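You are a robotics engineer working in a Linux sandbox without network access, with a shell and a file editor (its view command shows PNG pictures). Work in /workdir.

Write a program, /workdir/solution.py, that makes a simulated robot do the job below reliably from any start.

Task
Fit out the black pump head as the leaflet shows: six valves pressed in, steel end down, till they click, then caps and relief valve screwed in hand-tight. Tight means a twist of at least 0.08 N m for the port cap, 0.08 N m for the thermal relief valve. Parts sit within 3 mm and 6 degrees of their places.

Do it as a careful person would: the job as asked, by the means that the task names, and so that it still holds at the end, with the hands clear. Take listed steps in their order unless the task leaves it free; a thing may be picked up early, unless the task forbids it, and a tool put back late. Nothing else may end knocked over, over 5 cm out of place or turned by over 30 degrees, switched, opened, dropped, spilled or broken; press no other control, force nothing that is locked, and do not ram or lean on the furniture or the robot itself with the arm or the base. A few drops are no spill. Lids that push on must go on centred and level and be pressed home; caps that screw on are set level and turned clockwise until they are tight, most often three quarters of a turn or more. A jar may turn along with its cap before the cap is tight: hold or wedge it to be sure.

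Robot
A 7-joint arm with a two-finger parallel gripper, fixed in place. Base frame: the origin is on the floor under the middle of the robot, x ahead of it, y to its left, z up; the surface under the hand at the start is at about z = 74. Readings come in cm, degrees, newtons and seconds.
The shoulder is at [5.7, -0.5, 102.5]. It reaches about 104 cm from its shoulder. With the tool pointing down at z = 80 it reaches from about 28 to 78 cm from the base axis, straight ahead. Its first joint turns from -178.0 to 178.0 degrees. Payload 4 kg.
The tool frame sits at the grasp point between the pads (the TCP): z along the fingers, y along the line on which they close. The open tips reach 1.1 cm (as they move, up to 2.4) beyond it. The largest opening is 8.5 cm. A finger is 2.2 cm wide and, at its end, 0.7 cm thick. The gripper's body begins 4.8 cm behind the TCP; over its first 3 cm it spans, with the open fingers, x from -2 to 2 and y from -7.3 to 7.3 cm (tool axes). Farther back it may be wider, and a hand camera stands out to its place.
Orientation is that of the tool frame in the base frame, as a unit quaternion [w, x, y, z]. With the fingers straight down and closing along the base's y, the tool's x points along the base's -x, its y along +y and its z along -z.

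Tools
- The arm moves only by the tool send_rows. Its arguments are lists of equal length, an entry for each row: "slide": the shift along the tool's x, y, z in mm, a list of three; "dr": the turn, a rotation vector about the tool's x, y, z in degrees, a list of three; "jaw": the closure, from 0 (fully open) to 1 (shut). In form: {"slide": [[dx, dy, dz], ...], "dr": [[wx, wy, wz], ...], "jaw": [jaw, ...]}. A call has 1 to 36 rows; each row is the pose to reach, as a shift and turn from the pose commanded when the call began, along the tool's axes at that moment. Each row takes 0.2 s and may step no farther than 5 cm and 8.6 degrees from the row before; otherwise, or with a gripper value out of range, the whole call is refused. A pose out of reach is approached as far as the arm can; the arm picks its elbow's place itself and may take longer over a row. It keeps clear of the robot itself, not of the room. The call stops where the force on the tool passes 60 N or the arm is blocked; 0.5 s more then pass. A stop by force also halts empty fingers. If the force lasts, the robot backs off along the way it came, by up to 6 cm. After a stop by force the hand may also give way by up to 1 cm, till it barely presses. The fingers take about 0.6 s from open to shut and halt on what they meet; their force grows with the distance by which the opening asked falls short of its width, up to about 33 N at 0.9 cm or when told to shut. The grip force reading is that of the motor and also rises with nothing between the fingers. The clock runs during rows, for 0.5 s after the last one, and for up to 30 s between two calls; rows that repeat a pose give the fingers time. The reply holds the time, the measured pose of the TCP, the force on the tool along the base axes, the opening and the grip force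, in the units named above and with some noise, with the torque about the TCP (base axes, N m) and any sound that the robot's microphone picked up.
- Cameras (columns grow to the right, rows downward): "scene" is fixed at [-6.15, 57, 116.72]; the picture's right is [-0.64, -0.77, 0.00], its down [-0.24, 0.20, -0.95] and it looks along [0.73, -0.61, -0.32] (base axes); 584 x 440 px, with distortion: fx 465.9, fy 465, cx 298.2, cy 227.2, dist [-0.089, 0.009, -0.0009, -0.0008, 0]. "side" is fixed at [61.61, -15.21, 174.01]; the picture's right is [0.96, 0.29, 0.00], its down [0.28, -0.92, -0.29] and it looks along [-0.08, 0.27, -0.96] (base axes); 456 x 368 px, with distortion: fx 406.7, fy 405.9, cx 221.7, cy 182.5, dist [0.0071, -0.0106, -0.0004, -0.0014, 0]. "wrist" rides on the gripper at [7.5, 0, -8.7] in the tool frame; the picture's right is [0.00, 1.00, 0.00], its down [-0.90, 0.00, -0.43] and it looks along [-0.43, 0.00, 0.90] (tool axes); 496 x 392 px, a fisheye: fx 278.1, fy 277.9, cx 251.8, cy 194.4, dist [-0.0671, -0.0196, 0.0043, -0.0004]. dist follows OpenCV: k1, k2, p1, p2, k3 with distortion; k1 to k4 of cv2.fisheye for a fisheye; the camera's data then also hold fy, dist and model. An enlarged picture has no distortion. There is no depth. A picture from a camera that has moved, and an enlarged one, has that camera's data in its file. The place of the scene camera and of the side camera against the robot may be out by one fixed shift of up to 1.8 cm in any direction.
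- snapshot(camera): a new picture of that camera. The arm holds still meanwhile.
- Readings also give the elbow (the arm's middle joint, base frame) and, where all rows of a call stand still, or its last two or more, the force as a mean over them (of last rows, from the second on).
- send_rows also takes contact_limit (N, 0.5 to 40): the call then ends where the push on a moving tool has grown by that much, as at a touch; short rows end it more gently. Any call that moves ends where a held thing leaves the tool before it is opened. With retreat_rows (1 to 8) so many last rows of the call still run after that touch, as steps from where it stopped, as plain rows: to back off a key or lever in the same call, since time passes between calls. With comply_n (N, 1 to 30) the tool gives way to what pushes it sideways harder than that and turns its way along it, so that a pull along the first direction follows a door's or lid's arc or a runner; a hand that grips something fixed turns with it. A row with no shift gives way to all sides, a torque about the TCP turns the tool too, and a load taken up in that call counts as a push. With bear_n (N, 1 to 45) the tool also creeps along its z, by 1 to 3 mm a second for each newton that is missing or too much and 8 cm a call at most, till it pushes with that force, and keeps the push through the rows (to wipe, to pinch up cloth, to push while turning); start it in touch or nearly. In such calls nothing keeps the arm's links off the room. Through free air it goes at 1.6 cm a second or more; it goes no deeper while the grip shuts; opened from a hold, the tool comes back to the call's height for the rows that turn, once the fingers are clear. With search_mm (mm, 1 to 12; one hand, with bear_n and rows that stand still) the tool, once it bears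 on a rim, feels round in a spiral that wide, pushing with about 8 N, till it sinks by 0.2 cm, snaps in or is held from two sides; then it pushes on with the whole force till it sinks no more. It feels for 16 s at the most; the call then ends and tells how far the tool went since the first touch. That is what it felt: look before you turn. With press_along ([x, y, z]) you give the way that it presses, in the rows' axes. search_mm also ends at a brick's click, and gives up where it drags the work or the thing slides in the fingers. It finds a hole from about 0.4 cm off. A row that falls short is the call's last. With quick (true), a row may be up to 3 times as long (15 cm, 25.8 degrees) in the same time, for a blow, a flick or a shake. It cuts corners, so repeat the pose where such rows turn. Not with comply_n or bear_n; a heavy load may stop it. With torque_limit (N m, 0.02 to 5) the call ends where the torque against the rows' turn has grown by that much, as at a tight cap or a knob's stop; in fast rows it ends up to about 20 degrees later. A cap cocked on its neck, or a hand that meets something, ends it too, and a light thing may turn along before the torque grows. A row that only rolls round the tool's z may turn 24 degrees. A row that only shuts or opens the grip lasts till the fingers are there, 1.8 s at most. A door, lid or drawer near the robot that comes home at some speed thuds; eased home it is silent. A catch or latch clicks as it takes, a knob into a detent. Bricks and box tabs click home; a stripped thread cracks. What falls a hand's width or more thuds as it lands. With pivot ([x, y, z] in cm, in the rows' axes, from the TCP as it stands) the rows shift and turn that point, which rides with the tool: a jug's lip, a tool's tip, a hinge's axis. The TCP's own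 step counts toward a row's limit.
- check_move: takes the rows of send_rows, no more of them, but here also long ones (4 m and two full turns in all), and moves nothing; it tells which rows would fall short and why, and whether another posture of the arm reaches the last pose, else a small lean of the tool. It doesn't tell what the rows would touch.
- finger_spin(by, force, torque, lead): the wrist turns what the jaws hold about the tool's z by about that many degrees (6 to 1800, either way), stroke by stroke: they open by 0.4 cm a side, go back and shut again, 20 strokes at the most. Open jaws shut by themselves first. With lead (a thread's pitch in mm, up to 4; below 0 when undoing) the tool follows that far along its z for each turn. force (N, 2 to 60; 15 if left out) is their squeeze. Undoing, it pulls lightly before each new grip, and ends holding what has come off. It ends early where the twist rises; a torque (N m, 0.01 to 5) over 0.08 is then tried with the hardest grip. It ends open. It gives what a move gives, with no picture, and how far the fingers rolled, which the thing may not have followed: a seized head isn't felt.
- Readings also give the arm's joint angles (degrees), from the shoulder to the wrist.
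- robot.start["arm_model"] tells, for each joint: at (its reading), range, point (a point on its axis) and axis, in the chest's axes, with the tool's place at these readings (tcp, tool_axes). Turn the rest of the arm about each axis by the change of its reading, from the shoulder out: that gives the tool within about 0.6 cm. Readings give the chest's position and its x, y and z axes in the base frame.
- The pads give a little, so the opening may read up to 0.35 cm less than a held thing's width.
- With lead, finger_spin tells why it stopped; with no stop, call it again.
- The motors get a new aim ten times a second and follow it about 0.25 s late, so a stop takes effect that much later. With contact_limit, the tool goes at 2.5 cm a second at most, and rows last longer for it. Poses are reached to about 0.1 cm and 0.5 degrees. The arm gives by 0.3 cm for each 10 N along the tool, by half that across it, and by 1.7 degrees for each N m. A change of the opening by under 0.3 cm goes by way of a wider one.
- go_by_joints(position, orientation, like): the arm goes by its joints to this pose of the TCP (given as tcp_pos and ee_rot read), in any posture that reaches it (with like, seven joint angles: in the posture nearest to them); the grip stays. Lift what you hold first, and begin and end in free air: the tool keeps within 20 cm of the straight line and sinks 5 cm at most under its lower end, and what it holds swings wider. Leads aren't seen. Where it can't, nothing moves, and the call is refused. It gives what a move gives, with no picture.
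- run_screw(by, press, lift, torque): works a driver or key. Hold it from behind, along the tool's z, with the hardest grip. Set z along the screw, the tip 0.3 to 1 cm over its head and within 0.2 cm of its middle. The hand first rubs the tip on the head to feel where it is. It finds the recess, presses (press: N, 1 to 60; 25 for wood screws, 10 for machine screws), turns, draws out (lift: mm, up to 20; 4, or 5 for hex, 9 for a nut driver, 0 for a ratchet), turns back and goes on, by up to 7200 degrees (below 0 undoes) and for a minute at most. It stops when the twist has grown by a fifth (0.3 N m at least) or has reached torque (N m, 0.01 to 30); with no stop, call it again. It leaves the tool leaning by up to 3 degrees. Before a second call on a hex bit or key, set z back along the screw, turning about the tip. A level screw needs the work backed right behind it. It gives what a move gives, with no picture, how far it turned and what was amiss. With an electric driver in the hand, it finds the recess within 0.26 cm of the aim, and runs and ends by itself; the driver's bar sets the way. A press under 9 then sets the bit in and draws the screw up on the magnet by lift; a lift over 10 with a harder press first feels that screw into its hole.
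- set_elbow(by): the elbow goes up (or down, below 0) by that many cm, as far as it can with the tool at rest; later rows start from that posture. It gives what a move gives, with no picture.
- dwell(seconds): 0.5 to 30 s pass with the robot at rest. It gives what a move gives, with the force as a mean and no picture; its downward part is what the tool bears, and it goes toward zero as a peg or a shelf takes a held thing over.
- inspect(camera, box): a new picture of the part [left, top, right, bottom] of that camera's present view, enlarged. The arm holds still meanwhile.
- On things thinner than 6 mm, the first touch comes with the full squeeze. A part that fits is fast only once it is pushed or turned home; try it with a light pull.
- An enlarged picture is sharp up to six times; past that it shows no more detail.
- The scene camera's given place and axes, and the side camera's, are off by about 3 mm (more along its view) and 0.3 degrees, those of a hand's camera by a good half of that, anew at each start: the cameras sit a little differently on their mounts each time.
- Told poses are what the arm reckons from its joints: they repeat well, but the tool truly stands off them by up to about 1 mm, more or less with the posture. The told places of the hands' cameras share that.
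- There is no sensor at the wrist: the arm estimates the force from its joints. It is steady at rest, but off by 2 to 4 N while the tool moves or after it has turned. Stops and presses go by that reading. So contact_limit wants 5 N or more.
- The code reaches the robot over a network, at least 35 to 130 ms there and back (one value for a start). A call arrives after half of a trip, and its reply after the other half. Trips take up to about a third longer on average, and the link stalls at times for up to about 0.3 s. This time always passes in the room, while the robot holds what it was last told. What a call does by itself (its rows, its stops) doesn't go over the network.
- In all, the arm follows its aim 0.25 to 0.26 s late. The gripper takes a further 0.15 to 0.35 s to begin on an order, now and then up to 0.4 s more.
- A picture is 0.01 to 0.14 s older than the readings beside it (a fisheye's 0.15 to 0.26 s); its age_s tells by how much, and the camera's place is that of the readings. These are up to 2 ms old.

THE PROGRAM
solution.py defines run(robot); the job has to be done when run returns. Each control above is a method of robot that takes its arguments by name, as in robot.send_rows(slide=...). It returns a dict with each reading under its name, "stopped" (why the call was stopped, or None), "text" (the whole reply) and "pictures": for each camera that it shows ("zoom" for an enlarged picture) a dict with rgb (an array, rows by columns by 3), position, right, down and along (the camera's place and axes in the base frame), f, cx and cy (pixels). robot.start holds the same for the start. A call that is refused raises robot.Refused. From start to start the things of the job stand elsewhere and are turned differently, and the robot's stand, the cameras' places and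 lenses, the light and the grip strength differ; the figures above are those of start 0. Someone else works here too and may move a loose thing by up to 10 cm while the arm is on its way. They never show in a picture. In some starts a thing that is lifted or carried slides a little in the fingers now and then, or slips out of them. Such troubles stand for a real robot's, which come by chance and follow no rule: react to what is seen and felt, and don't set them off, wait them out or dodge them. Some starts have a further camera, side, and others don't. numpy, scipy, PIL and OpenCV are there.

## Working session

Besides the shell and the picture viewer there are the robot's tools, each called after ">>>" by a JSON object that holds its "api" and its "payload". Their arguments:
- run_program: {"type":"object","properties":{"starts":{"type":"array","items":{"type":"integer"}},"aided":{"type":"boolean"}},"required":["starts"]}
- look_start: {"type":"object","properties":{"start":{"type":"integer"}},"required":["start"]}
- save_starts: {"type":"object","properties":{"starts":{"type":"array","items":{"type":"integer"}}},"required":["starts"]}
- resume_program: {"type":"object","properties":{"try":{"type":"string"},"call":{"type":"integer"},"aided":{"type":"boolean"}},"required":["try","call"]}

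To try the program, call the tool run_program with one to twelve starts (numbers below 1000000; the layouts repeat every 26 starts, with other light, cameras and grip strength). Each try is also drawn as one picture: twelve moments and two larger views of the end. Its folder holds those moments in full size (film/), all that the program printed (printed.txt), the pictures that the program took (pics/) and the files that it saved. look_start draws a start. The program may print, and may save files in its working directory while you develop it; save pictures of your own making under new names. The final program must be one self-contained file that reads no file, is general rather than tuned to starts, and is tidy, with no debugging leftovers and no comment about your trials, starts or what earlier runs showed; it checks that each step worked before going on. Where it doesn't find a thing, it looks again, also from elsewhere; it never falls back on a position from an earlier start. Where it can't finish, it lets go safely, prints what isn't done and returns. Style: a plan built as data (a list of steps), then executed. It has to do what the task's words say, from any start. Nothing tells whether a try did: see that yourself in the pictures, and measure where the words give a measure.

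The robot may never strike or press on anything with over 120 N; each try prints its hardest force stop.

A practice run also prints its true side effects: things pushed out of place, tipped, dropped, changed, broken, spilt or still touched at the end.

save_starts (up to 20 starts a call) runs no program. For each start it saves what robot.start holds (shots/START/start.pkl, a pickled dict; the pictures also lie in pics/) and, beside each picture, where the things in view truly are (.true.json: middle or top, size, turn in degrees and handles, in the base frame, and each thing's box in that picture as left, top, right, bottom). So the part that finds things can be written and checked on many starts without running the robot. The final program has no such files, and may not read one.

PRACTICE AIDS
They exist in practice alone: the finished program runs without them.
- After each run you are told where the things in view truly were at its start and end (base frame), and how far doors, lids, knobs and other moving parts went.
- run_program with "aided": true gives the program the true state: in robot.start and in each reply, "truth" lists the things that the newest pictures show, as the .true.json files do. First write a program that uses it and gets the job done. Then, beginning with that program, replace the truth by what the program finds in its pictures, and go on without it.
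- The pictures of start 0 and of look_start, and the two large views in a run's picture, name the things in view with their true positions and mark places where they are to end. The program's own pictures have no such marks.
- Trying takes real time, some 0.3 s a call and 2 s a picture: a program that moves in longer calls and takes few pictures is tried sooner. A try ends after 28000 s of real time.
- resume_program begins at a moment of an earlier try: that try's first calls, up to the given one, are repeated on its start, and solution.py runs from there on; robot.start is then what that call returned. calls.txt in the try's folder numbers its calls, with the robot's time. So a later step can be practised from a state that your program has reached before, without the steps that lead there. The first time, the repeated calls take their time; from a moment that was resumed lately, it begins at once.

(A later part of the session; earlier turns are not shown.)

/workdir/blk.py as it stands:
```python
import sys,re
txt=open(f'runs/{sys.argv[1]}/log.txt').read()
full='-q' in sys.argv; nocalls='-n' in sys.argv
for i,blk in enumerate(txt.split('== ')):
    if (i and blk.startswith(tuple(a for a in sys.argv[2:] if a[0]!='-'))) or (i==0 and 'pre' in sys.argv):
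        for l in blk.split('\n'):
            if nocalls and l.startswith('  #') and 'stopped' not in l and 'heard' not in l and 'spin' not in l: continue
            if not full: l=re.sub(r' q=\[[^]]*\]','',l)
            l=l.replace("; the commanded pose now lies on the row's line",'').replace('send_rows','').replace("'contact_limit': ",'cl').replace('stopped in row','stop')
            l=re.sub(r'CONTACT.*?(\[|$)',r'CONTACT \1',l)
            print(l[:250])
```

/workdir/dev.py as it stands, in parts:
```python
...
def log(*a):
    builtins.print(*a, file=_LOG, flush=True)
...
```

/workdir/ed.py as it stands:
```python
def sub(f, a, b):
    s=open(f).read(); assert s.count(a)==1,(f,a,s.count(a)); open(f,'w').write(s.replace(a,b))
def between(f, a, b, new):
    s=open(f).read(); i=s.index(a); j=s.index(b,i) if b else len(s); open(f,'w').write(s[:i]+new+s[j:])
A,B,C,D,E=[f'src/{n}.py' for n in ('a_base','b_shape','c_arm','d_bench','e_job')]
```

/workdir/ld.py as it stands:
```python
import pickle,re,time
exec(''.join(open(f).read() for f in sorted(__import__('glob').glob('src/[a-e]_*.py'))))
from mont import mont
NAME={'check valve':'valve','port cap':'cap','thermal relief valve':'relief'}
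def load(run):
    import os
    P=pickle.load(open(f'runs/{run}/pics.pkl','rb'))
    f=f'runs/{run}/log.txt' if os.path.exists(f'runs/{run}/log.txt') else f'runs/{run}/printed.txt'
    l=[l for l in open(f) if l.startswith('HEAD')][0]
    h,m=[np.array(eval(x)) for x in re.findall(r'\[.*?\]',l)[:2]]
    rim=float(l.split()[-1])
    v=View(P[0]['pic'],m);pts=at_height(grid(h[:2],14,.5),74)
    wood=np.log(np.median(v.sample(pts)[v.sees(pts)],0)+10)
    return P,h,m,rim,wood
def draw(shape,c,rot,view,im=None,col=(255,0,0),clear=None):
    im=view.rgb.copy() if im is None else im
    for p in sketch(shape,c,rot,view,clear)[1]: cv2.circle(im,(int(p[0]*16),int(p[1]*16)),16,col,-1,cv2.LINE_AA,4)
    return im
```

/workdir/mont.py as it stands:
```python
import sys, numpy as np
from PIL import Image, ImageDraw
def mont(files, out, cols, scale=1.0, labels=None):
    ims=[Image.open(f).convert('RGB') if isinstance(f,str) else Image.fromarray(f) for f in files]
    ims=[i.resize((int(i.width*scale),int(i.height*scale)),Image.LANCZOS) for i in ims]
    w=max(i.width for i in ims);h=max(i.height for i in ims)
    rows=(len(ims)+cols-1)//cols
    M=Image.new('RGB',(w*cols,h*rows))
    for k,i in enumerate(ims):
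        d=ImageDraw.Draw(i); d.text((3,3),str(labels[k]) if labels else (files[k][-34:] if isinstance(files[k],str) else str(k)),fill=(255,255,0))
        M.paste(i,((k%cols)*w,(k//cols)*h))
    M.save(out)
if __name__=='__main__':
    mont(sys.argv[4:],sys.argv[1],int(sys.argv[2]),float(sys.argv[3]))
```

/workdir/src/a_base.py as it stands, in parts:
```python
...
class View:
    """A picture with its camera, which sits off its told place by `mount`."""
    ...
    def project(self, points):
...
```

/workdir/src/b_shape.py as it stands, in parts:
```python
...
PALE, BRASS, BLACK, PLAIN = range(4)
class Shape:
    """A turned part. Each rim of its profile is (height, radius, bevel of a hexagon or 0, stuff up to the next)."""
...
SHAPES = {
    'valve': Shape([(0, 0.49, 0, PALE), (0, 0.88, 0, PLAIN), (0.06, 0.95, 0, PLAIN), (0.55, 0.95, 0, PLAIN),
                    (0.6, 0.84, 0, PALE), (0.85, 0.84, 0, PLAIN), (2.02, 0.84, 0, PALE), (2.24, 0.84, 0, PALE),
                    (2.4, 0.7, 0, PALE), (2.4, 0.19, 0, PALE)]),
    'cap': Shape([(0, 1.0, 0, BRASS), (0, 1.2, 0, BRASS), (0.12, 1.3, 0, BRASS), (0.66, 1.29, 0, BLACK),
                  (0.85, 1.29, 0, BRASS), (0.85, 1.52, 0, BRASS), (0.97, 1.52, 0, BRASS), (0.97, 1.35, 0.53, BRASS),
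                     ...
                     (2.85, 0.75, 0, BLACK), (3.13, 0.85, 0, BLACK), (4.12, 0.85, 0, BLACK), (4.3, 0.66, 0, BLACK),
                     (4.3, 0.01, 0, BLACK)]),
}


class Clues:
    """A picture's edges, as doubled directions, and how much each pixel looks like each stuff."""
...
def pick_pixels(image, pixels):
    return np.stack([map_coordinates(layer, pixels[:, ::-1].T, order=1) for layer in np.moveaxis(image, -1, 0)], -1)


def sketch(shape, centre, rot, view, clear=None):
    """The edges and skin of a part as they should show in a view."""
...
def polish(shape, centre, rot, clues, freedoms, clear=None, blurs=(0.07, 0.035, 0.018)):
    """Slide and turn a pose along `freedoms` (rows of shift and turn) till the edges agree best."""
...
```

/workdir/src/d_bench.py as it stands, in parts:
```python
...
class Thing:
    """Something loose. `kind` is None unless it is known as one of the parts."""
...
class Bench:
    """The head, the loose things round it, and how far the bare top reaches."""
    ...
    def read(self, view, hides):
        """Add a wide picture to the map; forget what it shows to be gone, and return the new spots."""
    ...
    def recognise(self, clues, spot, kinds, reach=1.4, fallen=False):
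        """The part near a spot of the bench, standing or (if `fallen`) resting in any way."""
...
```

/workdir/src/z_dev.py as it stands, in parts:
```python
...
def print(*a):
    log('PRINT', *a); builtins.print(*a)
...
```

View /workdir/v/a.png

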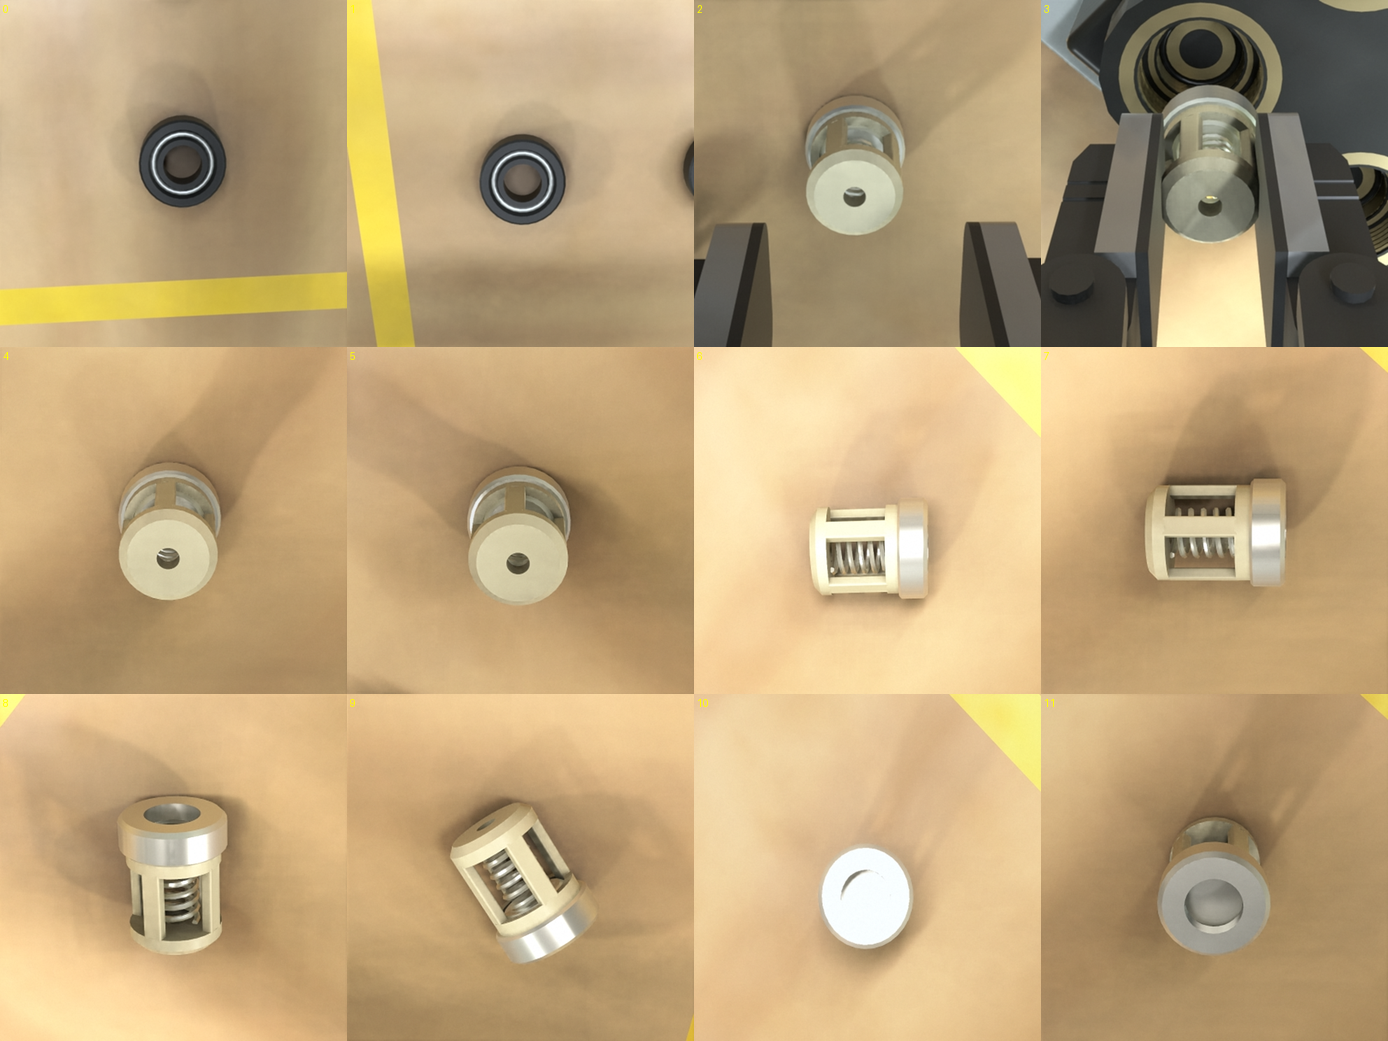

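```bash
cd /workdir && python - <<'X'
exec(open('ed.py').read())
sub(B,'''                     (4.3, 0.01, 0, BLACK)]),
''','''                     (4.3, 0.01, 0, BLACK)]),
    # An oil seal is no part of the job, but from above it looks like a valve's steel end.
    'seal': Shape([(0, 0.55, 0, BLACK), (0, 1.2, 0, BLACK), (0.9, 1.2, 0, BLACK), (0.9, 0.88, 0, PLAIN),
                   (0.9, 0.76, 0, BLACK), (0.9, 0.55, 0, BLACK)]),
''')
X
cat > rep.py <<'E'
exec(open('ld.py').read())
import sys
def cases(run):
    P,h,m,rim,wood=load(run); wood=pickle.load(open(f'runs/{run}/maps.pkl','rb'))[0][2]
    Z=iter([p for p in P if p['pic'].get('model')!='fisheye' and p['tag'].split('/')[-1] in('survey','examine','take')])
    b=Bench(h,rim); b.wood=wood
    for l in open(f'runs/{run}/log.txt'):
        mm=re.match(r'< recognise (None|<.*?>) (\[.*?\]) ',l)
        if mm:
            p=next(Z); Q=[p]+([next(Z),next(Z)] if p['tag'].endswith('examine') else [])
            yield b,m,np.array(eval(mm[2])),Q,l
AG=[]
_a=agreement
def agreement(shape,*a,**k):
    r=_a(shape,*a,**k); AG.append([n for n,s in SHAPES.items() if s is shape][0][0]+'%.2f/%.2f'%tuple(r)); return r
E
cat > t15.py <<'E'
exec(open('rep.py').read())
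for s in (45,40,41,48):
  n=0
  for b,m,spot,Q,l in cases(f'012_start{s}'):
    sc=[float(x[1:5]) for x in re.findall(r' v\d\.\d\d',l.split('yaw')[-1]) for x in [x.strip()]]
    if 'T:check' in l and '<valve' in l and n>1: continue
    if sc and max(sc)>0.42:
        n+='T:check' in l and '<valve' in l
        cl=[Clues(View(p['pic'],m),b.wood) for p in Q]; AG.clear()
        r=b.recognise(cl,spot,['valve','seal'],2.0 if len(Q)>1 else 1.4,fallen=len(Q)>1)
        print(s,len(Q),r and (r.kind,np.round(r.centre,1).tolist()),re.search(r'T:.*?\]',l)[0],' '.join(AG))
E
python t15.py
```

```text
45 1 ('valve', [78.0, 10.0, 75.2]) T:check valve [78.0, 10.2, 75.2] v0.73/0.70 v0.32/0.60 s0.31/0.07 s0.29/0.00
45 1 ('valve', [79.9, 30.3, 75.2]) T:check valve [79.8, 30.5, 75.2] v0.86/0.87 v0.67/0.84 s0.40/0.08 s0.30/0.00
45 1 None T:thermal rel [59.9, 43.3, 76.1] v0.39/0.15 v0.52/0.16 s0.24/0.41 s0.28/0.42
45 1 None T:ceramic plu [89.6, 1.2, 75.5] v0.42/0.54 v0.48/0.60 s0.66/0.19 s0.72/0.16
45 1 None T:oil seal [81.0, 0.3, 74.4] v0.40/0.55 v0.46/0.62 s0.62/0.17 s0.69/0.16
45 1 None T:oil seal [81.0, 0.3, 74.4] v0.48/0.59 v0.49/0.73 s0.66/0.15 s0.67/0.08
45 3 ('valve', [81.2, 0.1, 75.0]) T:oil seal [81.0, 0.3, 74.4] v0.68/0.60 v0.31/0.57 v0.31/0.57 v0.32/0.54 v0.65/0.69 s0.76/0.24 s0.29/0.14 s0.24/0.11 s0.12/0.12 s0.71/0.15
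45 3 ('valve', [85.2, -4.0, 75.2]) T:oil seal [85.1, -3.8, 74.4] v0.71/0.62 v0.35/0.54 v0.35/0.54 v0.29/0.53 v0.71/0.72 s0.78/0.23 s0.16/0.00 s0.11/0.11 s0.22/0.00 s0.80/0.11
45 1 None T:ceramic plu [89.6, 1.2, 75.5] v0.42/0.51 v0.44/0.57 s0.64/0.24 s0.70/0.20
45 3 ('valve', [85.1, -3.9, 75.2]) T:oil seal [85.1, -3.8, 74.4] v0.74/0.62 v0.33/0.59 v0.33/0.56 v0.31/0.54 v0.69/0.72 s0.82/0.21 s0.20/0.00 s0.12/0.01 s0.27/0.09 s0.79/0.10
45 1 None T:ceramic plu [89.6, 1.2, 75.5] v0.40/0.56 v0.49/0.66 s0.65/0.16 s0.70/0.11
45 3 ('valve', [85.1, -4.0, 75.3]) T:oil seal [85.1, -3.8, 74.4] v0.71/0.62 v0.32/0.55 v0.34/0.53 v0.30/0.58 v0.71/0.72 s0.86/0.22 s0.16/0.00 s0.15/0.01 s0.21/0.00 s0.86/0.10
45 3 None T:ceramic plu [85.5, 5.3, 75.5] v0.48/0.69 v0.15/0.47 v0.16/0.48 v0.14/0.48 v0.45/0.71 s0.27/0.08 s0.22/0.00 s0.14/0.00 s0.24/0.01 s0.22/0.00
45 3 None T:ceramic plu [85.5, 5.3, 75.5] v0.45/0.62 v0.18/0.48 v0.16/0.47 v0.16/0.46 v0.46/0.67 s0.25/0.08 s0.11/0.01 s0.13/0.01 s0.19/0.01 s0.19/0.00
40 1 ('valve', [72.1, -10.7, 75.3]) T:check valve [72.2, -10.6, 75.2] v0.69/0.69 v0.29/0.61 s0.33/0.07 s0.32/0.00
40 1 ('valve', [69.0, -5.2, 75.3]) T:check valve [69.1, -5.2, 75.2] v0.84/0.80 v0.58/0.72 s0.48/0.08 s0.40/0.00
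40 1 None T:oil seal [57.5, -47.1, 74.4] v0.42/0.52 v0.44/0.59 s0.65/0.25 s0.68/0.18
40 1 None T:oil seal [57.5, -47.1, 74.4] v0.39/0.55 v0.49/0.64 s0.62/0.20 s0.67/0.14
40 1 None T:oil seal [57.5, -47.1, 74.4] v0.44/0.57 v0.45/0.69 s0.61/0.17 s0.63/0.11
40 3 ('seal', [57.4, -47.1, 74.4]) T:oil seal [57.5, -47.1, 74.4] v0.51/0.41 v0.33/0.48 v0.33/0.48 v0.30/0.46 v0.54/0.46 s0.76/0.53 s0.08/0.31 s0.23/0.39 s0.23/0.41 s0.78/0.48
40 3 ('seal', [57.4, -52.9, 74.3]) T:oil seal [57.5, -52.9, 74.4] v0.62/0.55 v0.36/0.52 v0.36/0.53 v0.33/0.54 v0.68/0.65 s0.86/0.30 s0.11/0.18 s0.27/0.16 s0.26/0.15 s0.88/0.18
40 1 None T:plunger nut [70.2, -47.1, 74.6] v0.45/0.25 v0.35/0.31 s0.26/0.18 s0.28/0.16
41 1 ('valve', [70.7, -23.5, 75.2]) T:check valve [70.8, -23.6, 75.2] v0.89/0.84 v0.52/0.82 s0.51/0.08 s0.48/0.00
41 1 ('valve', [72.1, -1.0, 75.2]) T:check valve [72.2, -1.1, 75.2] v0.74/0.64 v0.31/0.58 s0.26/0.06 s0.25/0.00
41 1 None T:oil seal [52.5, -47.1, 74.4] v0.41/0.52 v0.47/0.59 s0.68/0.19 s0.76/0.16
41 1 None T:oil seal [52.5, -47.1, 74.4] v0.41/0.55 v0.51/0.65 s0.65/0.16 s0.71/0.12
41 1 None T:oil seal [52.5, -47.1, 74.4] v0.44/0.57 v0.48/0.69 s0.67/0.19 s0.70/0.11
41 1 None T:plunger nut [65.2, -47.1, 74.6] v0.46/0.24 v0.40/0.28 s0.28/0.20 s0.33/0.16
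48 1 ('valve', [67.7, 33.1, 75.2]) T:check valve [67.7, 33.3, 75.2] v0.68/0.69 v0.25/0.61 s0.28/0.07 s0.27/0.00
48 1 ('valve', [50.6, 15.0, 75.2]) T:check valve [50.6, 15.2, 75.2] v0.72/0.68 v0.28/0.59 s0.23/0.06 s0.25/0.00
48 1 None T:oil seal [85.1, -10.9, 74.4] v0.43/0.53 v0.45/0.60 s0.69/0.22 s0.75/0.18
48 1 None T:oil seal [85.1, -10.9, 74.4] v0.41/0.56 v0.51/0.66 s0.67/0.20 s0.71/0.14
```

```bash
cd /workdir && cat > t16.py <<'E'
exec(open('rep.py').read())
ims=[]
def stats(name,part,cl,wood):
    o=[]
    for c in cl:
        _,_,_,skin,st=sketch(SHAPES[part.kind],part.centre,part.rot,c.view)
        r=pick_pixels(np.log(c.view.rgb.astype(np.float32)+10)-wood,skin); w=st[:,PALE]+st[:,BLACK]
        o.append('%.2f'%np.average(r[:,0],weights=w))
    print(name,*o)
for s in (45,40,43,44,50):
  n=0
  for b,m,spot,Q,l in cases(f'012_start{s}'):
    if 'T:oil' in l and '<valve' in l and len(Q)==3:
        cl=[Clues(View(p['pic'],m),b.wood) for p in Q]
        c=np.array(eval(re.search(r'T:.*?(\[.*?\])',l)[1])); c[2]=b.z+.45
        c,R=polish(SHAPES['seal'],c,np.eye(3),cl,np.eye(6)[:3],blurs=(.15,.07,.035))
        stats(f'{s} seal',Thing(c,R,'seal'),cl,b.wood)
        v=cl[1].view;k=v.project(c).astype(int)
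        if len(ims)<8: ims.append(cv2.resize(draw(SHAPES['seal'],c,R,v)[k[1]-80:k[1]+80,k[0]-80:k[0]+80] if len(ims)%2 else v.rgb[k[1]-80:k[1]+80,k[0]-80:k[0]+80],None,fx=2,fy=2,interpolation=cv2.INTER_CUBIC))
    if 'T:check' in l and '<valve' in l and n<9:
        n+=1
        stats(f'{s} valve',Thing(np.array(eval(re.search(r'\[.*?\]',l)[0])),np.eye(3),'valve'),[Clues(View(Q[0]['pic'],m),b.wood)],b.wood)
mont(ims,'v/a.png',4)
E
python t16.py | awk '{k=$1" "$2; $1="";$2=""; a[k]=a[k] $0} END{for(k in a) print k, a[k]}' | sort
```

```text
40 seal   -0.66 -0.98 -0.86
40 valve   0.04  0.34  0.28  0.19  0.39  0.50  0.13  -0.15  -0.27
43 seal   -0.94 -1.04 -0.94
43 valve   0.17  0.33  0.38  0.30  -0.09  0.33  -0.32  0.36  -0.37
44 seal   -0.80 -1.18 -1.08
44 valve   0.32  0.25  0.23  0.17  0.25  0.32  -0.09  0.02  -0.30
45 seal   -0.56 -0.99 -0.43  -0.41 -0.88 -0.82  -0.63 -0.93 -0.63  -0.41 -0.92 -0.73
45 valve   0.36  0.35  0.23  0.28  0.13  0.41  -0.30  -0.04  0.11
50 seal   -1.01 -0.94 -0.84  -0.67 -0.99 -0.94
50 valve   0.43  0.45  0.26  0.34  0.26  0.43  0.17  -0.06  -0.09
```

View /workdir/v/a.png

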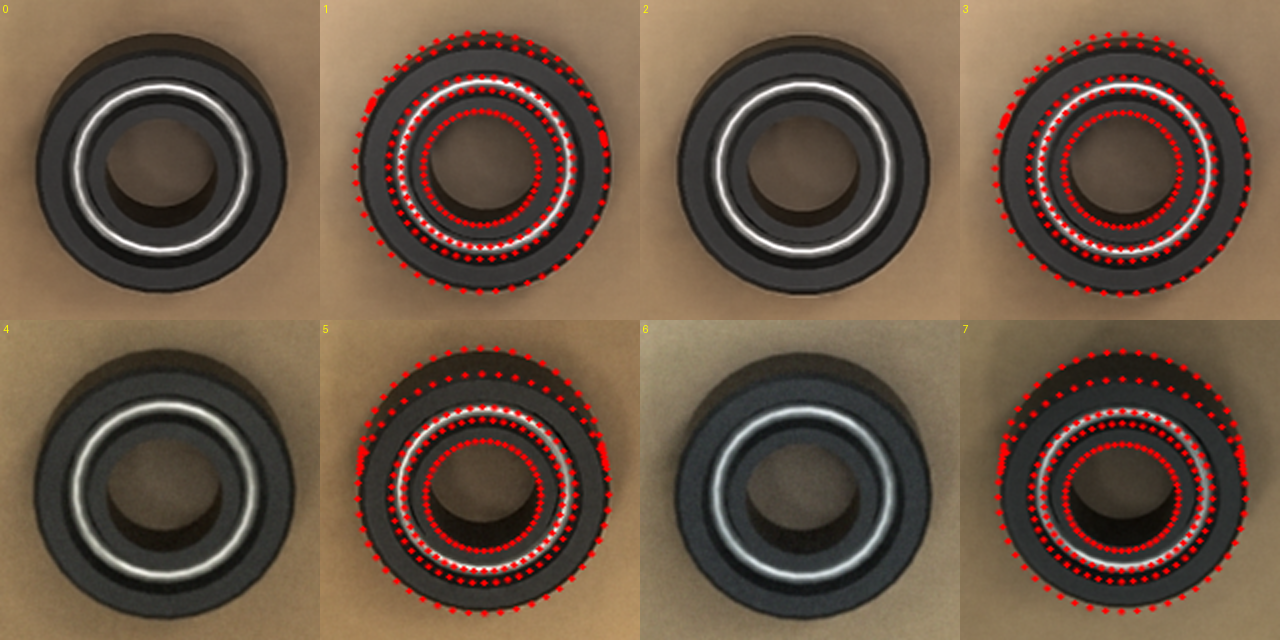

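```bash
cd /workdir && grep -B3 -m1 "! .* Trouble('the arm did not" runs/012_start41/log.txt | cut -c1-330; for s in 43 45; do grep -B4 "! [tc][ua].* Trouble('the arm did not" runs/012_start$s/log.txt | cut -c1-330; done; grep -h 'out of reach' runs/012_start{39,41,42,46,47,48,49}/log.txt | cut -c1-300 | head; grep -h 'finger_spin' runs/012_*/log.txt | sed 's/.*q=\[[^]]*\]//' | sort | uniq -c | sort -rn | head -40
```

```text
> take (<cap [37.73, -43.32, 75.12] tilt 0 az 0 x 31>)
< standing_grip ([37.73, -43.32, 75.12],0.68,0) 
  #402 send_rows t=985.5 p=[38.95, -41.21, 86.75] F=[0.3, 0.3, -1.9] w=3.82 g=0.1 q=[-82, 87, -112, 83, -90, -113, 175]  ['out of reach, approached as far as the arm can: row 8 (row 8: joint 7 at its end (1 is at the shoulder); short by 2.5 cm and 4.0 degrees)']
! take Trouble('the arm did not get there')
< locate <valve [78.38, -22.38, 75.24] tilt 0 az 0 x -1> 
> take (<valve [78.38, -22.38, 75.24] tilt 0 az 0 x -1>)
< standing_grip ([78.38, -22.38, 75.5],-17.18,11) 
  #331 send_rows t=419.6 p=[64.46, -51.0, 86.11] F=[-1.4, -0.2, 2.4] w=2.83 g=0.1 q=[-28, 84, -78, 4, -64, -91, 91]  ['out of reach, approached as far as the arm can: row 1 (row 1: joint 4 at its end (1 is at the shoulder); short by 0.9 cm and 7.0 degrees)']
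! take Trouble('the arm did not get there')
< locate <valve [85.15, -4.0, 75.16] tilt 177 az -165 x 180> 
> turn_over (<valve [85.15, -4.0, 75.16] tilt 177 az -165 x 180>)
< turning_grip ([85.74, -4.01, 75.1],-0.33,60,-27.13) 
  #218 send_rows t=266.3 p=[83.83, -2.76, 87.14] F=[-0.7, 0.9, -1.6] w=3.46 g=0.0 q=[14, 82, 66, 2, -26, 91, -81]  ['out of reach, approached as far as the arm can: row 1 (row 1: joint 4 at its end (1 is at the shoulder); short by 1.1 cm and 1.0 degrees)']
! turn_over Trouble('the arm did not get there')
--
< locate <valve [85.11, -3.93, 75.24] tilt 175 az 169 x 180> 
> turn_over (<valve [85.11, -3.93, 75.24] tilt 175 az 169 x 180>)
< turning_grip ([85.61, -3.93, 74.99],-0.15,50,-35.11) 
  #246 send_rows t=304.7 p=[84.86, -2.26, 87.29] F=[-0.4, -0.1, 0.0] w=3.46 g=0.0 q=[14, 82, 65, 2, -26, 89, -77]  ['out of reach, approached as far as the arm can: row 1 (row 1: joint 4 at its end (1 is at the shoulder); short by 0.9 cm and 1.0 degrees)']
! turn_over Trouble('the arm did not get there')
  #402 send_rows t=985.5 p=[38.95, -41.21, 86.75] F=[0.3, 0.3, -1.9] w=3.82 g=0.1 q=[-82, 87, -112, 83, -90, -113, 175]  ['out of reach, approached as far as the arm can: row 8 (row 8: joint 7 at its end (1 is at the shoulder); short by 2.5 cm and 4.0 degrees)']
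     15  the twist at the wrist rose to the torque asked for ['fingers rolled: 180.0', 'strokes: 4']
     14   ['fingers rolled: 890.0', 'strokes: 6']
     11   ['fingers rolled: 880.0', 'strokes: 6']
      7   ['fingers rolled: 900.0', 'strokes: 6']
      6  the twist at the wrist rose to the torque asked for ['fingers rolled: 193.0', 'strokes: 4']
      4  the twist at the wrist rose to the torque asked for ['fingers rolled: 192.0', 'strokes: 4']
      4   ['fingers rolled: 870.0', 'strokes: 6']
      4   ['fingers rolled: 1020.0', 'strokes: 6']
      3  the twist at the wrist rose to the torque asked for ['fingers rolled: 181.0', 'strokes: 4']
      3  the twist at the wrist rose to the torque asked for ['fingers rolled: 119.0', 'strokes: 3']
      3   ['fingers rolled: 960.0', 'strokes: 6']
      3   ['fingers rolled: 950.0', 'strokes: 6']
      2  the twist at the wrist rose to the torque asked for ['fingers rolled: 61.0', 'strokes: 3']
      2  the twist at the wrist rose to the torque asked for ['fingers rolled: 143.0', 'strokes: 3']
      2  the twist at the wrist rose to the torque asked for ['fingers rolled: 120.0', 'strokes: 3']
      1  the twist at the wrist rose to the torque asked for ['fingers rolled: 96.0', 'strokes: 3']
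      1  the twist at the wrist rose to the torque asked for ['fingers rolled: 71.0', 'strokes: 3']
      1  the twist at the wrist rose to the torque asked for ['fingers rolled: 60.0', 'strokes: 3']
      1  the twist at the wrist rose to the torque asked for ['fingers rolled: 543.0', 'strokes: 6']
      1  the twist at the wrist rose to the torque asked for ['fingers rolled: 42.0', 'strokes: 2']
      1  the twist at the wrist rose to the torque asked for ['fingers rolled: 264.0', 'strokes: 4']
      1  the twist at the wrist rose to the torque asked for ['fingers rolled: 255.0', 'strokes: 4']
      1  the twist at the wrist rose to the torque asked for ['fingers rolled: 202.0', 'strokes: 4']
      1  the twist at the wrist rose to the torque asked for ['fingers rolled: 193.0', 'strokes: 5']
      1  the twist at the wrist rose to the torque asked for ['fingers rolled: 118.0', 'strokes: 3']
      1  the grip shut on nothing ['fingers rolled: 530.0', 'strokes: 4']
      1  it turns too hard, or the strokes slip, at about 0.18 N m ['fingers rolled: 367.0', 'strokes: 5']
      1  it turns too hard, or the strokes slip, at about 0.17 N m ['fingers rolled: 213.0', 'strokes: 4']
      1   ['fingers rolled: 970.0', 'strokes: 6']
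      1   ['fingers rolled: 1030.0', 'strokes: 6']
```

```bash
cd /workdir && for s in 39 41 42 46 47 48 49; do python - <<E
import re
L=open('runs/012_start$s/log.txt').read().split('\n'); rim=float([l for l in L if l.startswith('HEAD')][0].split()[-1])
o=[]
for l in L:
    if l.startswith('=='): st=l[3]; o.append('| '+l[3])
    if l.startswith('< feel') and o and 'None' not in l[:12]: o.append('%.2f'%(float(l.split()[2])-rim))
    if 'snap' in l: o.append('s')
print($s,' '.join(o))
E
done; grep -h '< survey' runs/012_start{39,42,47,49}/log.txt | cut -c1-700
```

```text
39 | v s 0.91 | v s 0.93 | v s 0.91 | v s 0.91 | v s 0.92 | v s 0.93 | c 1.38 | c 1.38 | c 1.40 | c 1.39 | c 1.40 | c 1.39 | r 3.45
41 | v s 0.91 | v s 0.92 | v s 0.90 | v s 0.91 | v s 0.91 | v s 0.91 | c 1.35 | c 1.36 | c 1.36 | c 1.36 | c 1.34 | c 1.37 | r 3.44
42 | v s 0.91 | v s 0.93 | v s 0.91 | v s 0.91 | v s 0.92 | v s 0.91 | c 1.38 | c 1.39 | c 1.37 | c 1.38 | c 1.38 | c 1.38 | r 3.43
46 | v s 0.92 | v s 0.92 | v s 0.92 | v s 0.90 | v s 0.94 | v s 0.93 | c 1.38 | c 1.37 | c 1.38 | c 1.39 | c 1.38 | c 1.38 | r 3.44
47 | v s 0.92 | v s 0.92 | v s 0.94 | v s 0.95 | v s 0.93 | v s 0.93 | c 1.40 | c 1.39 | c 1.37 | c 1.41 | c 1.38 | c 1.40 | r 3.43
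48 | v s 0.92 | v s 0.92 | v s 0.91 | v s 0.88 | v s 0.92 | v s 0.91 | c 1.36 | c 1.59 1.35 | c 1.35 | c 1.37 | c 1.37 | c 1.38 | r 3.41
49 | v s 0.90 | v s 0.91 | v s 0.88 | v s 0.91 | v s 0.92 | v s 0.90 | c 1.39 | c 1.37 | c 1.38 | c 1.39 | c 1.38 | c 1.39 | r 3.42
< survey None None[82.2, 7.7] None[85.8, 13.3] None[90.4, 15.7] None[92.4, 18.1] relief[76.4, 18.4] None[90.8, 18.3] valve[72.4, 26.2] cap[75.9, 31.3] valve[67.8, 37.3] cap[49.3, 36.0] valve[51.6, 42.4] valve[50.7, 15.7] valve[37.0, 19.3] cap[52.9, 4.1] cap[55.8, 12.5] valve[43.9, 15.7] None[53.6, -13.7] cap[67.3, 6.1] cap[71.4, 12.1] None[85.2, -4.3] None[82.0, -0.1] None[91.0, -0.1] None[78.0, 3.9] None[86.8, 4.3] None[89.6, 8.9]
< survey None cap[75.7, -7.3] None[86.9, 2.2] None[92.7, 2.2] None[91.9, 8.6] cap[73.8, 9.3] None[87.1, 9.4] None[91.9, 14.8] None[86.7, 15.2] cap[78.0, 16.1] valve[71.6, 16.1] None[86.3, 21.8] None[91.9, 23.2] None[81.7, 26.4] cap[53.5, 17.1] valve[60.7, 20.4] relief[43.6, 20.7] valve[53.8, 22.7] valve[46.5, 4.4] cap[47.4, -11.4] valve[54.6, -10.5] valve[54.3, -3.0] cap[64.4, -10.7] None[85.1, 8.4]
< survey None None[86.1, 13.9] cap[81.5, 17.0] None[90.5, 16.3] None[91.1, 18.3] cap[74.2, 18.8] cap[67.2, 39.2] valve[50.3, 33.6] valve[45.3, 38.3] cap[50.9, 39.8] valve[58.4, 41.3] valve[37.5, 18.7] valve[45.2, 23.6] relief[34.2, 27.6] valve[57.8, 11.1] cap[50.1, 11.4] None[53.7, -13.3] cap[68.1, 10.8] None[85.3, -4.3] None[81.5, -0.1] None[91.3, 0.1] None[78.1, 4.1] None[86.7, 4.3] None[82.7, 8.9] None[90.1, 9.1]
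< survey None None[59.0, -48.0] None[70.6, -47.6] None[73.6, -47.6] None[65.8, -46.4] None[80.8, -41.4] cap[65.3, -34.7] cap[72.3, -25.2] valve[67.7, -16.0] valve[55.7, -5.7] valve[66.7, -5.9] relief[46.8, -4.3] valve[60.5, -2.0] None[76.4, -1.0] valve[43.1, -9.3] cap[36.6, -23.9] cap[35.7, -18.3] None[23.6, -42.6] cap[38.1, -38.4] valve[49.5, -38.1] cap[55.6, -31.5] None[52.8, -58.2] None[59.2, -57.2] None[59.4, -53.2] None[53.4, -53.0] None[52.6, -46.8]
```

```bash
cd /workdir && python - <<'E'
import pickle,numpy as np
for s in (41,48,39):
    C=pickle.load(open(f'runs/012_start{s}/calls.pkl','rb'))
    last=None
    print('==',s,'min elbow z',min(c['elbow'][2] for c in C))
    for c in C:
        if c['tag']!=last and c['tag'].split('/')[-1] in (('take','turn_over','put_down','grip','carry','screw') if s!=39 else ('take',)) and (s==39 or (s==41 and 265<c['n']<345) or (s==48 and 355<c['n']<392)):
            print(c['n'],c['tag'],[round(x) for x in c['joint angles']],[round(x) for x in c['elbow']])
        last=c['tag']
E
python blk.py 012_start48 'cap 1' -q | cut -c1-260 | sed -n 10,40p; python - <<'E'
import pickle
s=pickle.load(open('/workdir/shots/13/start.pkl','rb')); print(s['arm_model'])
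E
```

```text
== 41 min elbow z 105.01
275 cap 0/turn_over [-32, 46, -21, 94, 3, 28, 41] [31, -16, 132]
276 cap 0/grip [-32, 46, -21, 94, 3, 28, 41] [31, -16, 132]
279 cap 0/carry [-4, 29, 27, 116, -8, 20, -23] [26, -2, 139]
281 cap 0/put_down [-7, 48, 42, 112, -24, 26, -56] [37, -4, 130]
290 cap 0/turn_over [2, 55, 24, 110, -128, -45, 31] [41, 1, 126]
291 cap 0/grip [2, 55, 24, 111, -127, -44, 30] [41, 1, 126]
294 cap 0/carry [-94, 69, -56, 79, -158, -70, 109] [3, -39, 118]
295 cap 0/put_down [-94, 73, -58, 79, -153, -70, 107] [2, -40, 116]
298 cap 0/take [-79, 48, -63, 118, -123, -52, 102] [11, -30, 131]
300 cap 0/grip [-79, 48, -63, 118, -123, -52, 102] [11, -30, 131]
303 cap 0/carry [-48, 56, -63, 86, -128, -70, 112] [29, -26, 126]
308 cap 0/screw [-48, 58, -62, 87, -127, -68, 111] [29, -27, 125]
318 cap 0/screw [-50, 64, -73, 86, -119, -77, 106] [29, -29, 122]
319 cap 1/take [-29, 71, -70, 65, -116, -81, 118] [40, -20, 117]
321 cap 1/grip [-29, 71, -70, 65, -116, -81, 117] [40, -20, 117]
324 cap 1/carry [-53, 64, -74, 82, -118, -79, 113] [28, -31, 122]
329 cap 1/screw [-54, 65, -72, 84, -117, -77, 112] [28, -31, 121]
339 cap 1/screw [-54, 64, -73, 83, -118, -78, 113] [28, -31, 121]
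340 cap 2/take [-36, 68, -77, 93, -112, -77, 129] [37, -23, 119]
342 cap 2/grip [-36, 68, -77, 93, -112, -77, 129] [37, -23, 119]
== 48 min elbow z 104.7
367 cap 5/turn_over [31, 83, 49, 45, 12, 66, -102] [42, 21, 107]
368 cap 5/grip [31, 83, 49, 44, 12, 67, -102] [42, 21, 107]
371 cap 5/carry [-26, 60, 8, 65, -38, 70, -55] [39, -16, 123]
372 cap 5/put_down [-26, 62, 8, 65, -39, 69, -54] [39, -17, 122]
375 cap 5/take [-12, 52, 3, 69, -3, 59, 3] [38, -8, 129]
377 cap 5/grip [-12, 52, 3, 69, -3, 59, 3] [38, -8, 129]
380 cap 5/carry [9, 47, 1, 72, -1, 62, -8] [36, 4, 131]
386 cap 5/screw [9, 48, 1, 73, -1, 59, -8] [37, 4, 130]
== 39 min elbow z 116.8
54 valve 0/take [20, 38, 2, 99, -2, 42, 2] [31, 9, 135]
68 valve 1/take [21, 66, 0, 36, -1, 73, 11] [42, 13, 119]
82 valve 2/take [31, 67, 1, 36, -2, 72, 1] [39, 19, 119]
110 valve 3/take [22, 33, 0, 112, -1, 36, 2] [27, 8, 138]
138 valve 4/take [41, 55, -4, 62, 3, 63, -2] [32, 22, 127]
164 valve 5/take [29, 29, -4, 120, 4, 31, -4] [24, 9, 139]
190 cap 0/take [10, 42, -7, 90, 7, 47, 25] [34, 4, 133]
211 cap 1/take [32, 49, -14, 78, 13, 55, 15] [33, 16, 130]
231 cap 2/take [11, 61, 2, 48, -2, 71, -16] [42, 7, 123]
253 cap 3/take [18, 68, -13, 35, 6, 65, 27] [43, 12, 118]
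279 cap 4/take [6, 54, 2, 65, -2, 61, -11] [40, 3, 127]
300 cap 5/take [3, 38, -3, 100, 3, 42, 5] [32, 1, 136]
320 relief 6/take [14, 67, -2, 36, 2, 72, -1] [44, 9, 119]
  #244 {cl8} t=407.4 p=[77.83, 7.51, 77.58] F=[0.1, 0.9, 1.5] w=3.82 g=0.1 q=[2, 69, -7, 38, 4, 68, 28]  
  #245  t=408.8 p=[77.83, 7.52, 77.58] F=[0.5, 1.0, 1.4] w=2.74 g=23.7 q=[2, 69, -7, 38, 4, 68, 28]  
> set_in (1)
> carry ([63.83, 15.62, 79.84],-0.01,6.00,2.00)
  #246  t=411.8 p=[63.58, 15.69, 85.4] F=[0.8, 1.4, -0.5] w=2.74 g=23.9 q=[17, 45, 2, 76, 0, 53, -16]  
< carry [63.82, 15.73, 81.05] 
> measure_grip ()
< measure_grip None [0.04, 0.14, 0.09][0.12, 0.0, -0.99]T:port cap [63.9, 15.7, 82.9] tilt 0 yaw -90.0 c0.86/0.87 c0.86/0.87 c0.86/0.87
  #248  t=413.3 p=[63.47, 15.69, 84.65] F=[1.9, 1.7, 1.0] w=2.74 g=24.1 q=[17, 44, 2, 79, 0, 50, -16]  
  #249 {cl7} t=415.7 p=[63.46, 15.75, 82.98] F=[-2.9, -0.1, -3.3] w=2.74 g=23.9 q=[17, 46, 2, 79, 0, 48, -16] stop 9: CONTACT 
  #250  t=417.0 p=[63.51, 15.72, 83.17] F=[-2.9, -0.5, 0.0] w=3.56 g=0.0 q=[17, 46, 2, 79, 0, 48, -16]  
< set_in None T:check valve [63.9, 15.8, 79.5] tilt 0 yaw -10.0
> screw (cap 1)
  #251  t=418.3 p=[63.83, 15.69, 83.62] F=[-2.6, -0.7, -0.2] w=3.85 g=0.2 q=[16, 50, 1, 68, -1, 62, -15]  
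  #252 {cl8} t=419.1 p=[63.83, 15.7, 83.64] F=[-0.2, -0.1, -0.3] w=3.85 g=0.1 q=[16, 50, 1, 68, -1, 62, -15]  
  #253 finger_spin{'by': 1080, 'force': 20, 'torque': 0.2, 'lead': 1.5} t=466.5 p=[63.87, 15.65, 83.8] F=[0.0, 1.5, 0.6] w=0.0 g=12.6 q=[14, 50, -2, 68, 2, 62, -7] the grip shut on nothing ['fingers rolled: 530.0', 'strokes: 4']
  #254  t=467.3 p=[63.97, 15.59, 84.71] F=[0.3, 1.1, -0.9] w=0.0 g=13.2 q=[14, 49, -2, 68, 2, 62, -7]  
  #255  t=468.3 p=[63.98, 15.7, 84.85] F=[0.5, 0.8, -0.8] w=0.0 g=13.2 q=[15, 49, 0, 67, 0, 63, -15]  
> feel ([63.83, 15.62, 79.84],81.34,6)
  #256  t=469.1 p=[63.9, 15.76, 84.45] F=[1.5, 0.2, -0.3] w=0.0 g=13.5 q=[15, 50, 0, 68, 0, 63, -15]  
  #257  t=469.9 p=[63.92, 15.75, 84.48] F=[1.5, 0.3, -0.6] w=0.0 g=13.1 q=[15, 50, 0, 68, 0, 63, -15]  
  #258 {cl6} t=471.8 p=[63.86, 15.71, 83.78] F=[0.2, 0.6, 0.3] w=0.0 g=13.1 q=[15, 50, 0, 68, 0, 62, -15] stop 6: CONTACT 
< feel 81.43 T:port cap [63.9, 15.8, 80.3] tilt 0 yaw 99.0
  #259  t=472.6 p=[63.91, 15.79, 84.53] F=[-0.5, -0.3, -1.0] w=0.0 g=13.4 q=[15, 50, 0, 68, 0, 63, -15]  
  #260  t=474.0 p=[63.91, 15.8, 84.53] F=[-0.4, -0.5, -0.7] w=3.82 g=0.0 q=[15, 50, 0, 68, 0, 63, -15]  
  #261 {cl8} t=475.4 p=[63.94, 15.83, 83.15] F=[-0.7, -0.4, 2.1] w=3.82 g=0.0 q=[15, 50, 0, 68, 0, 61, -15]  
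  #262 finger_spin{'by': 1080, 'force': 20, 'torque': 0.2, 'lead': 1.5} t=528.4 p=[63.84, 15.73, 83.18] F=[-0.1, 0.9, -0.5] w=4.32 g=0.1 q=[17, 50, 3, 69, -3, 60, -28] the twist at the wrist rose to the torque asked for ['fingers rolled: 543.0', 'str
  #263  t=529.2 p=[63.89, 15.75, 84.56] F=[-0.4, 0.8, -1.0] w=4.32 g=0.1 q=[17, 49, 3, 68, -3, 62, -28]  
  #264  t=530.2 p=[63.91, 15.7, 84.56] F=[-0.3, 1.0, -0.2] w=4.32 g=0.1 q=[15, 50, 0, 68, 0, 63, -15]  
> feel ([63.83, 15.62, 79.84],81.13,6)
  #265  t=531.0 p=[63.83, 15.77, 84.25] F=[0.2, 0.8, 0.8] w=4.32 g=0.0 q=[15, 50, 0, 68, 0, 62, -16]  
{'at': [61.87, 4.36, -0.44, 91.35, 0.02, 84.26, 117.68], 'range': [[-175.0, 175.0], [-126.0, 126.0], [-175.0, 175.0], [2.0, 145.0], [-175.0, 175.0], [-117.0, 117.0], [-175.0, 175.0]], 'point': [[6.0, 0.0, -12.84], [6.47, -0.25, 0.0], [7.79, 0.86, 20.98], [7.98, 2.56, 41.95], [17.05, 21.22, 39.88], [21.93, 30.56, 38.83], [21.91, 30.58, 22.08]], 'axis': [[0.0, 0.0, 1.0], [-0.8819, 0.4714, 0.0], [-0.0358, -0.067, -0.9971], [-0.8855, 0.4646, 0.0006], [-0.4622, -0.8812, 0.0995], [-0.8855, 0.4646, 0.0002], [0.0, -0.0005, 1.0]], 'slides': [False, False, False, False, False, False, False], 'tcp': [21.92, 30.59, 7.88], 'tool_axes': [[-1.0, 0.0, 0.0], [0.0, 1.0, 0.0005], [0.0, 0.0005, -1.0]]}
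```

```bash
cd /workdir && python - <<'E'
import re,pickle,numpy as np
for s in (41,46,48,42):
    C=pickle.load(open(f'runs/012_start{s}/calls.pkl','rb'))
    print('==',s)
    out={}
    for i,c in enumerate(C):
        if c['name']=='finger_spin':
            def y(c):
                T=[t for t in c['truth'] if t['name'] in('port cap','thermal relief valve')]
                t=min(T,key=lambda t:np.hypot(*(np.array(t['centre'])-c['tcp_pos'])[:2])); return t['yaw']
            out.setdefault(c['tag'],[]).append(f"{y(C[i-1]):.0f}->{y(c):.0f} ({c['fingers rolled'] if 'fingers rolled' in c else re.search('rolled: (.*)',c['text'])[1]}, z{c['tcp_pos'][2]:.2f}, {(c['stopped'] or '')[:9]})")
    for k,v in out.items(): print(k,*v)
E
```

```text
== 41
cap 0/screw -75->-15 (1020.0, z83.18, ) -15->-74 (61.0, z83.21, the twist)
cap 1/screw 45->105 (1020.0, z83.07, ) 105->46 (60.0, z83.12, the twist)
cap 2/screw -75->-25 (1030.0, z83.09, ) -25->-75 (42.0, z83.10, the twist)
cap 3/screw -75->-15 (1020.0, z83.17, ) -15->-74 (61.0, z83.19, the twist)
cap 4/screw -14->44 (1020.0, z83.20, ) 44->-31 (71.0, z83.20, the twist)
cap 5/screw -135->45 (900.0, z83.18, ) 45->-134 (143.0, z83.19, the twist)
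relief 6/screw 87->-75 (880.0, z84.68, ) -75->90 (193.0, z84.64, the twist)
== 46
cap 0/screw -15->-175 (880.0, z83.18, ) -175->-15 (192.0, z83.19, the twist)
cap 1/screw -15->-176 (880.0, z83.15, ) -176->-15 (192.0, z83.12, the twist)
cap 2/screw -15->-175 (880.0, z83.16, ) -175->-15 (192.0, z83.15, the twist)
cap 3/screw -15->175 (890.0, z83.16, ) 175->-30 (193.0, z83.12, the twist)
cap 4/screw 165->-5 (890.0, z83.15, ) -5->165 (180.0, z83.07, the twist)
cap 5/screw 45->-125 (890.0, z83.12, ) -125->45 (180.0, z83.05, the twist)
relief 6/screw 136->-12 (870.0, z84.68, ) -12->135 (213.0, z84.68, it turns )
== 48
cap 0/screw -150->40 (890.0, z83.13, ) 40->-150 (180.0, z83.10, the twist)
cap 1/screw -90->99 (530.0, z83.80, the grip ) 99->-104 (543.0, z83.18, the twist)
cap 2/screw -90->100 (890.0, z83.11, ) 100->-90 (180.0, z83.03, the twist)
cap 3/screw 90->-90 (900.0, z83.06, ) -90->91 (181.0, z83.09, the twist)
cap 4/screw -150->30 (900.0, z83.14, ) 30->-149 (180.0, z83.09, the twist)
cap 5/screw -30->150 (900.0, z83.05, ) 150->-30 (180.0, z83.01, the twist)
relief 6/screw -26->174 (880.0, z84.62, ) 174->-26 (367.0, z84.55, it turns )
== 42
cap 0/screw 15->135 (960.0, z83.17, ) 135->15 (119.0, z83.16, the twist)
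cap 1/screw -44->75 (960.0, z83.11, ) 75->-44 (119.0, z83.12, the twist)
cap 2/screw -165->-35 (950.0, z83.09, ) -35->-165 (120.0, z83.10, the twist)
cap 3/screw 15->125 (970.0, z83.01, ) 125->15 (96.0, z82.99, the twist)
cap 4/screw 135->-105 (960.0, z83.26, ) -105->135 (119.0, z83.24, the twist)
cap 5/screw -44->85 (950.0, z83.14, ) 85->-44 (118.0, z83.11, the twist)
relief 6/screw 96->-132 (950.0, z84.67, ) -132->98 (120.0, z84.67, the twist)
```

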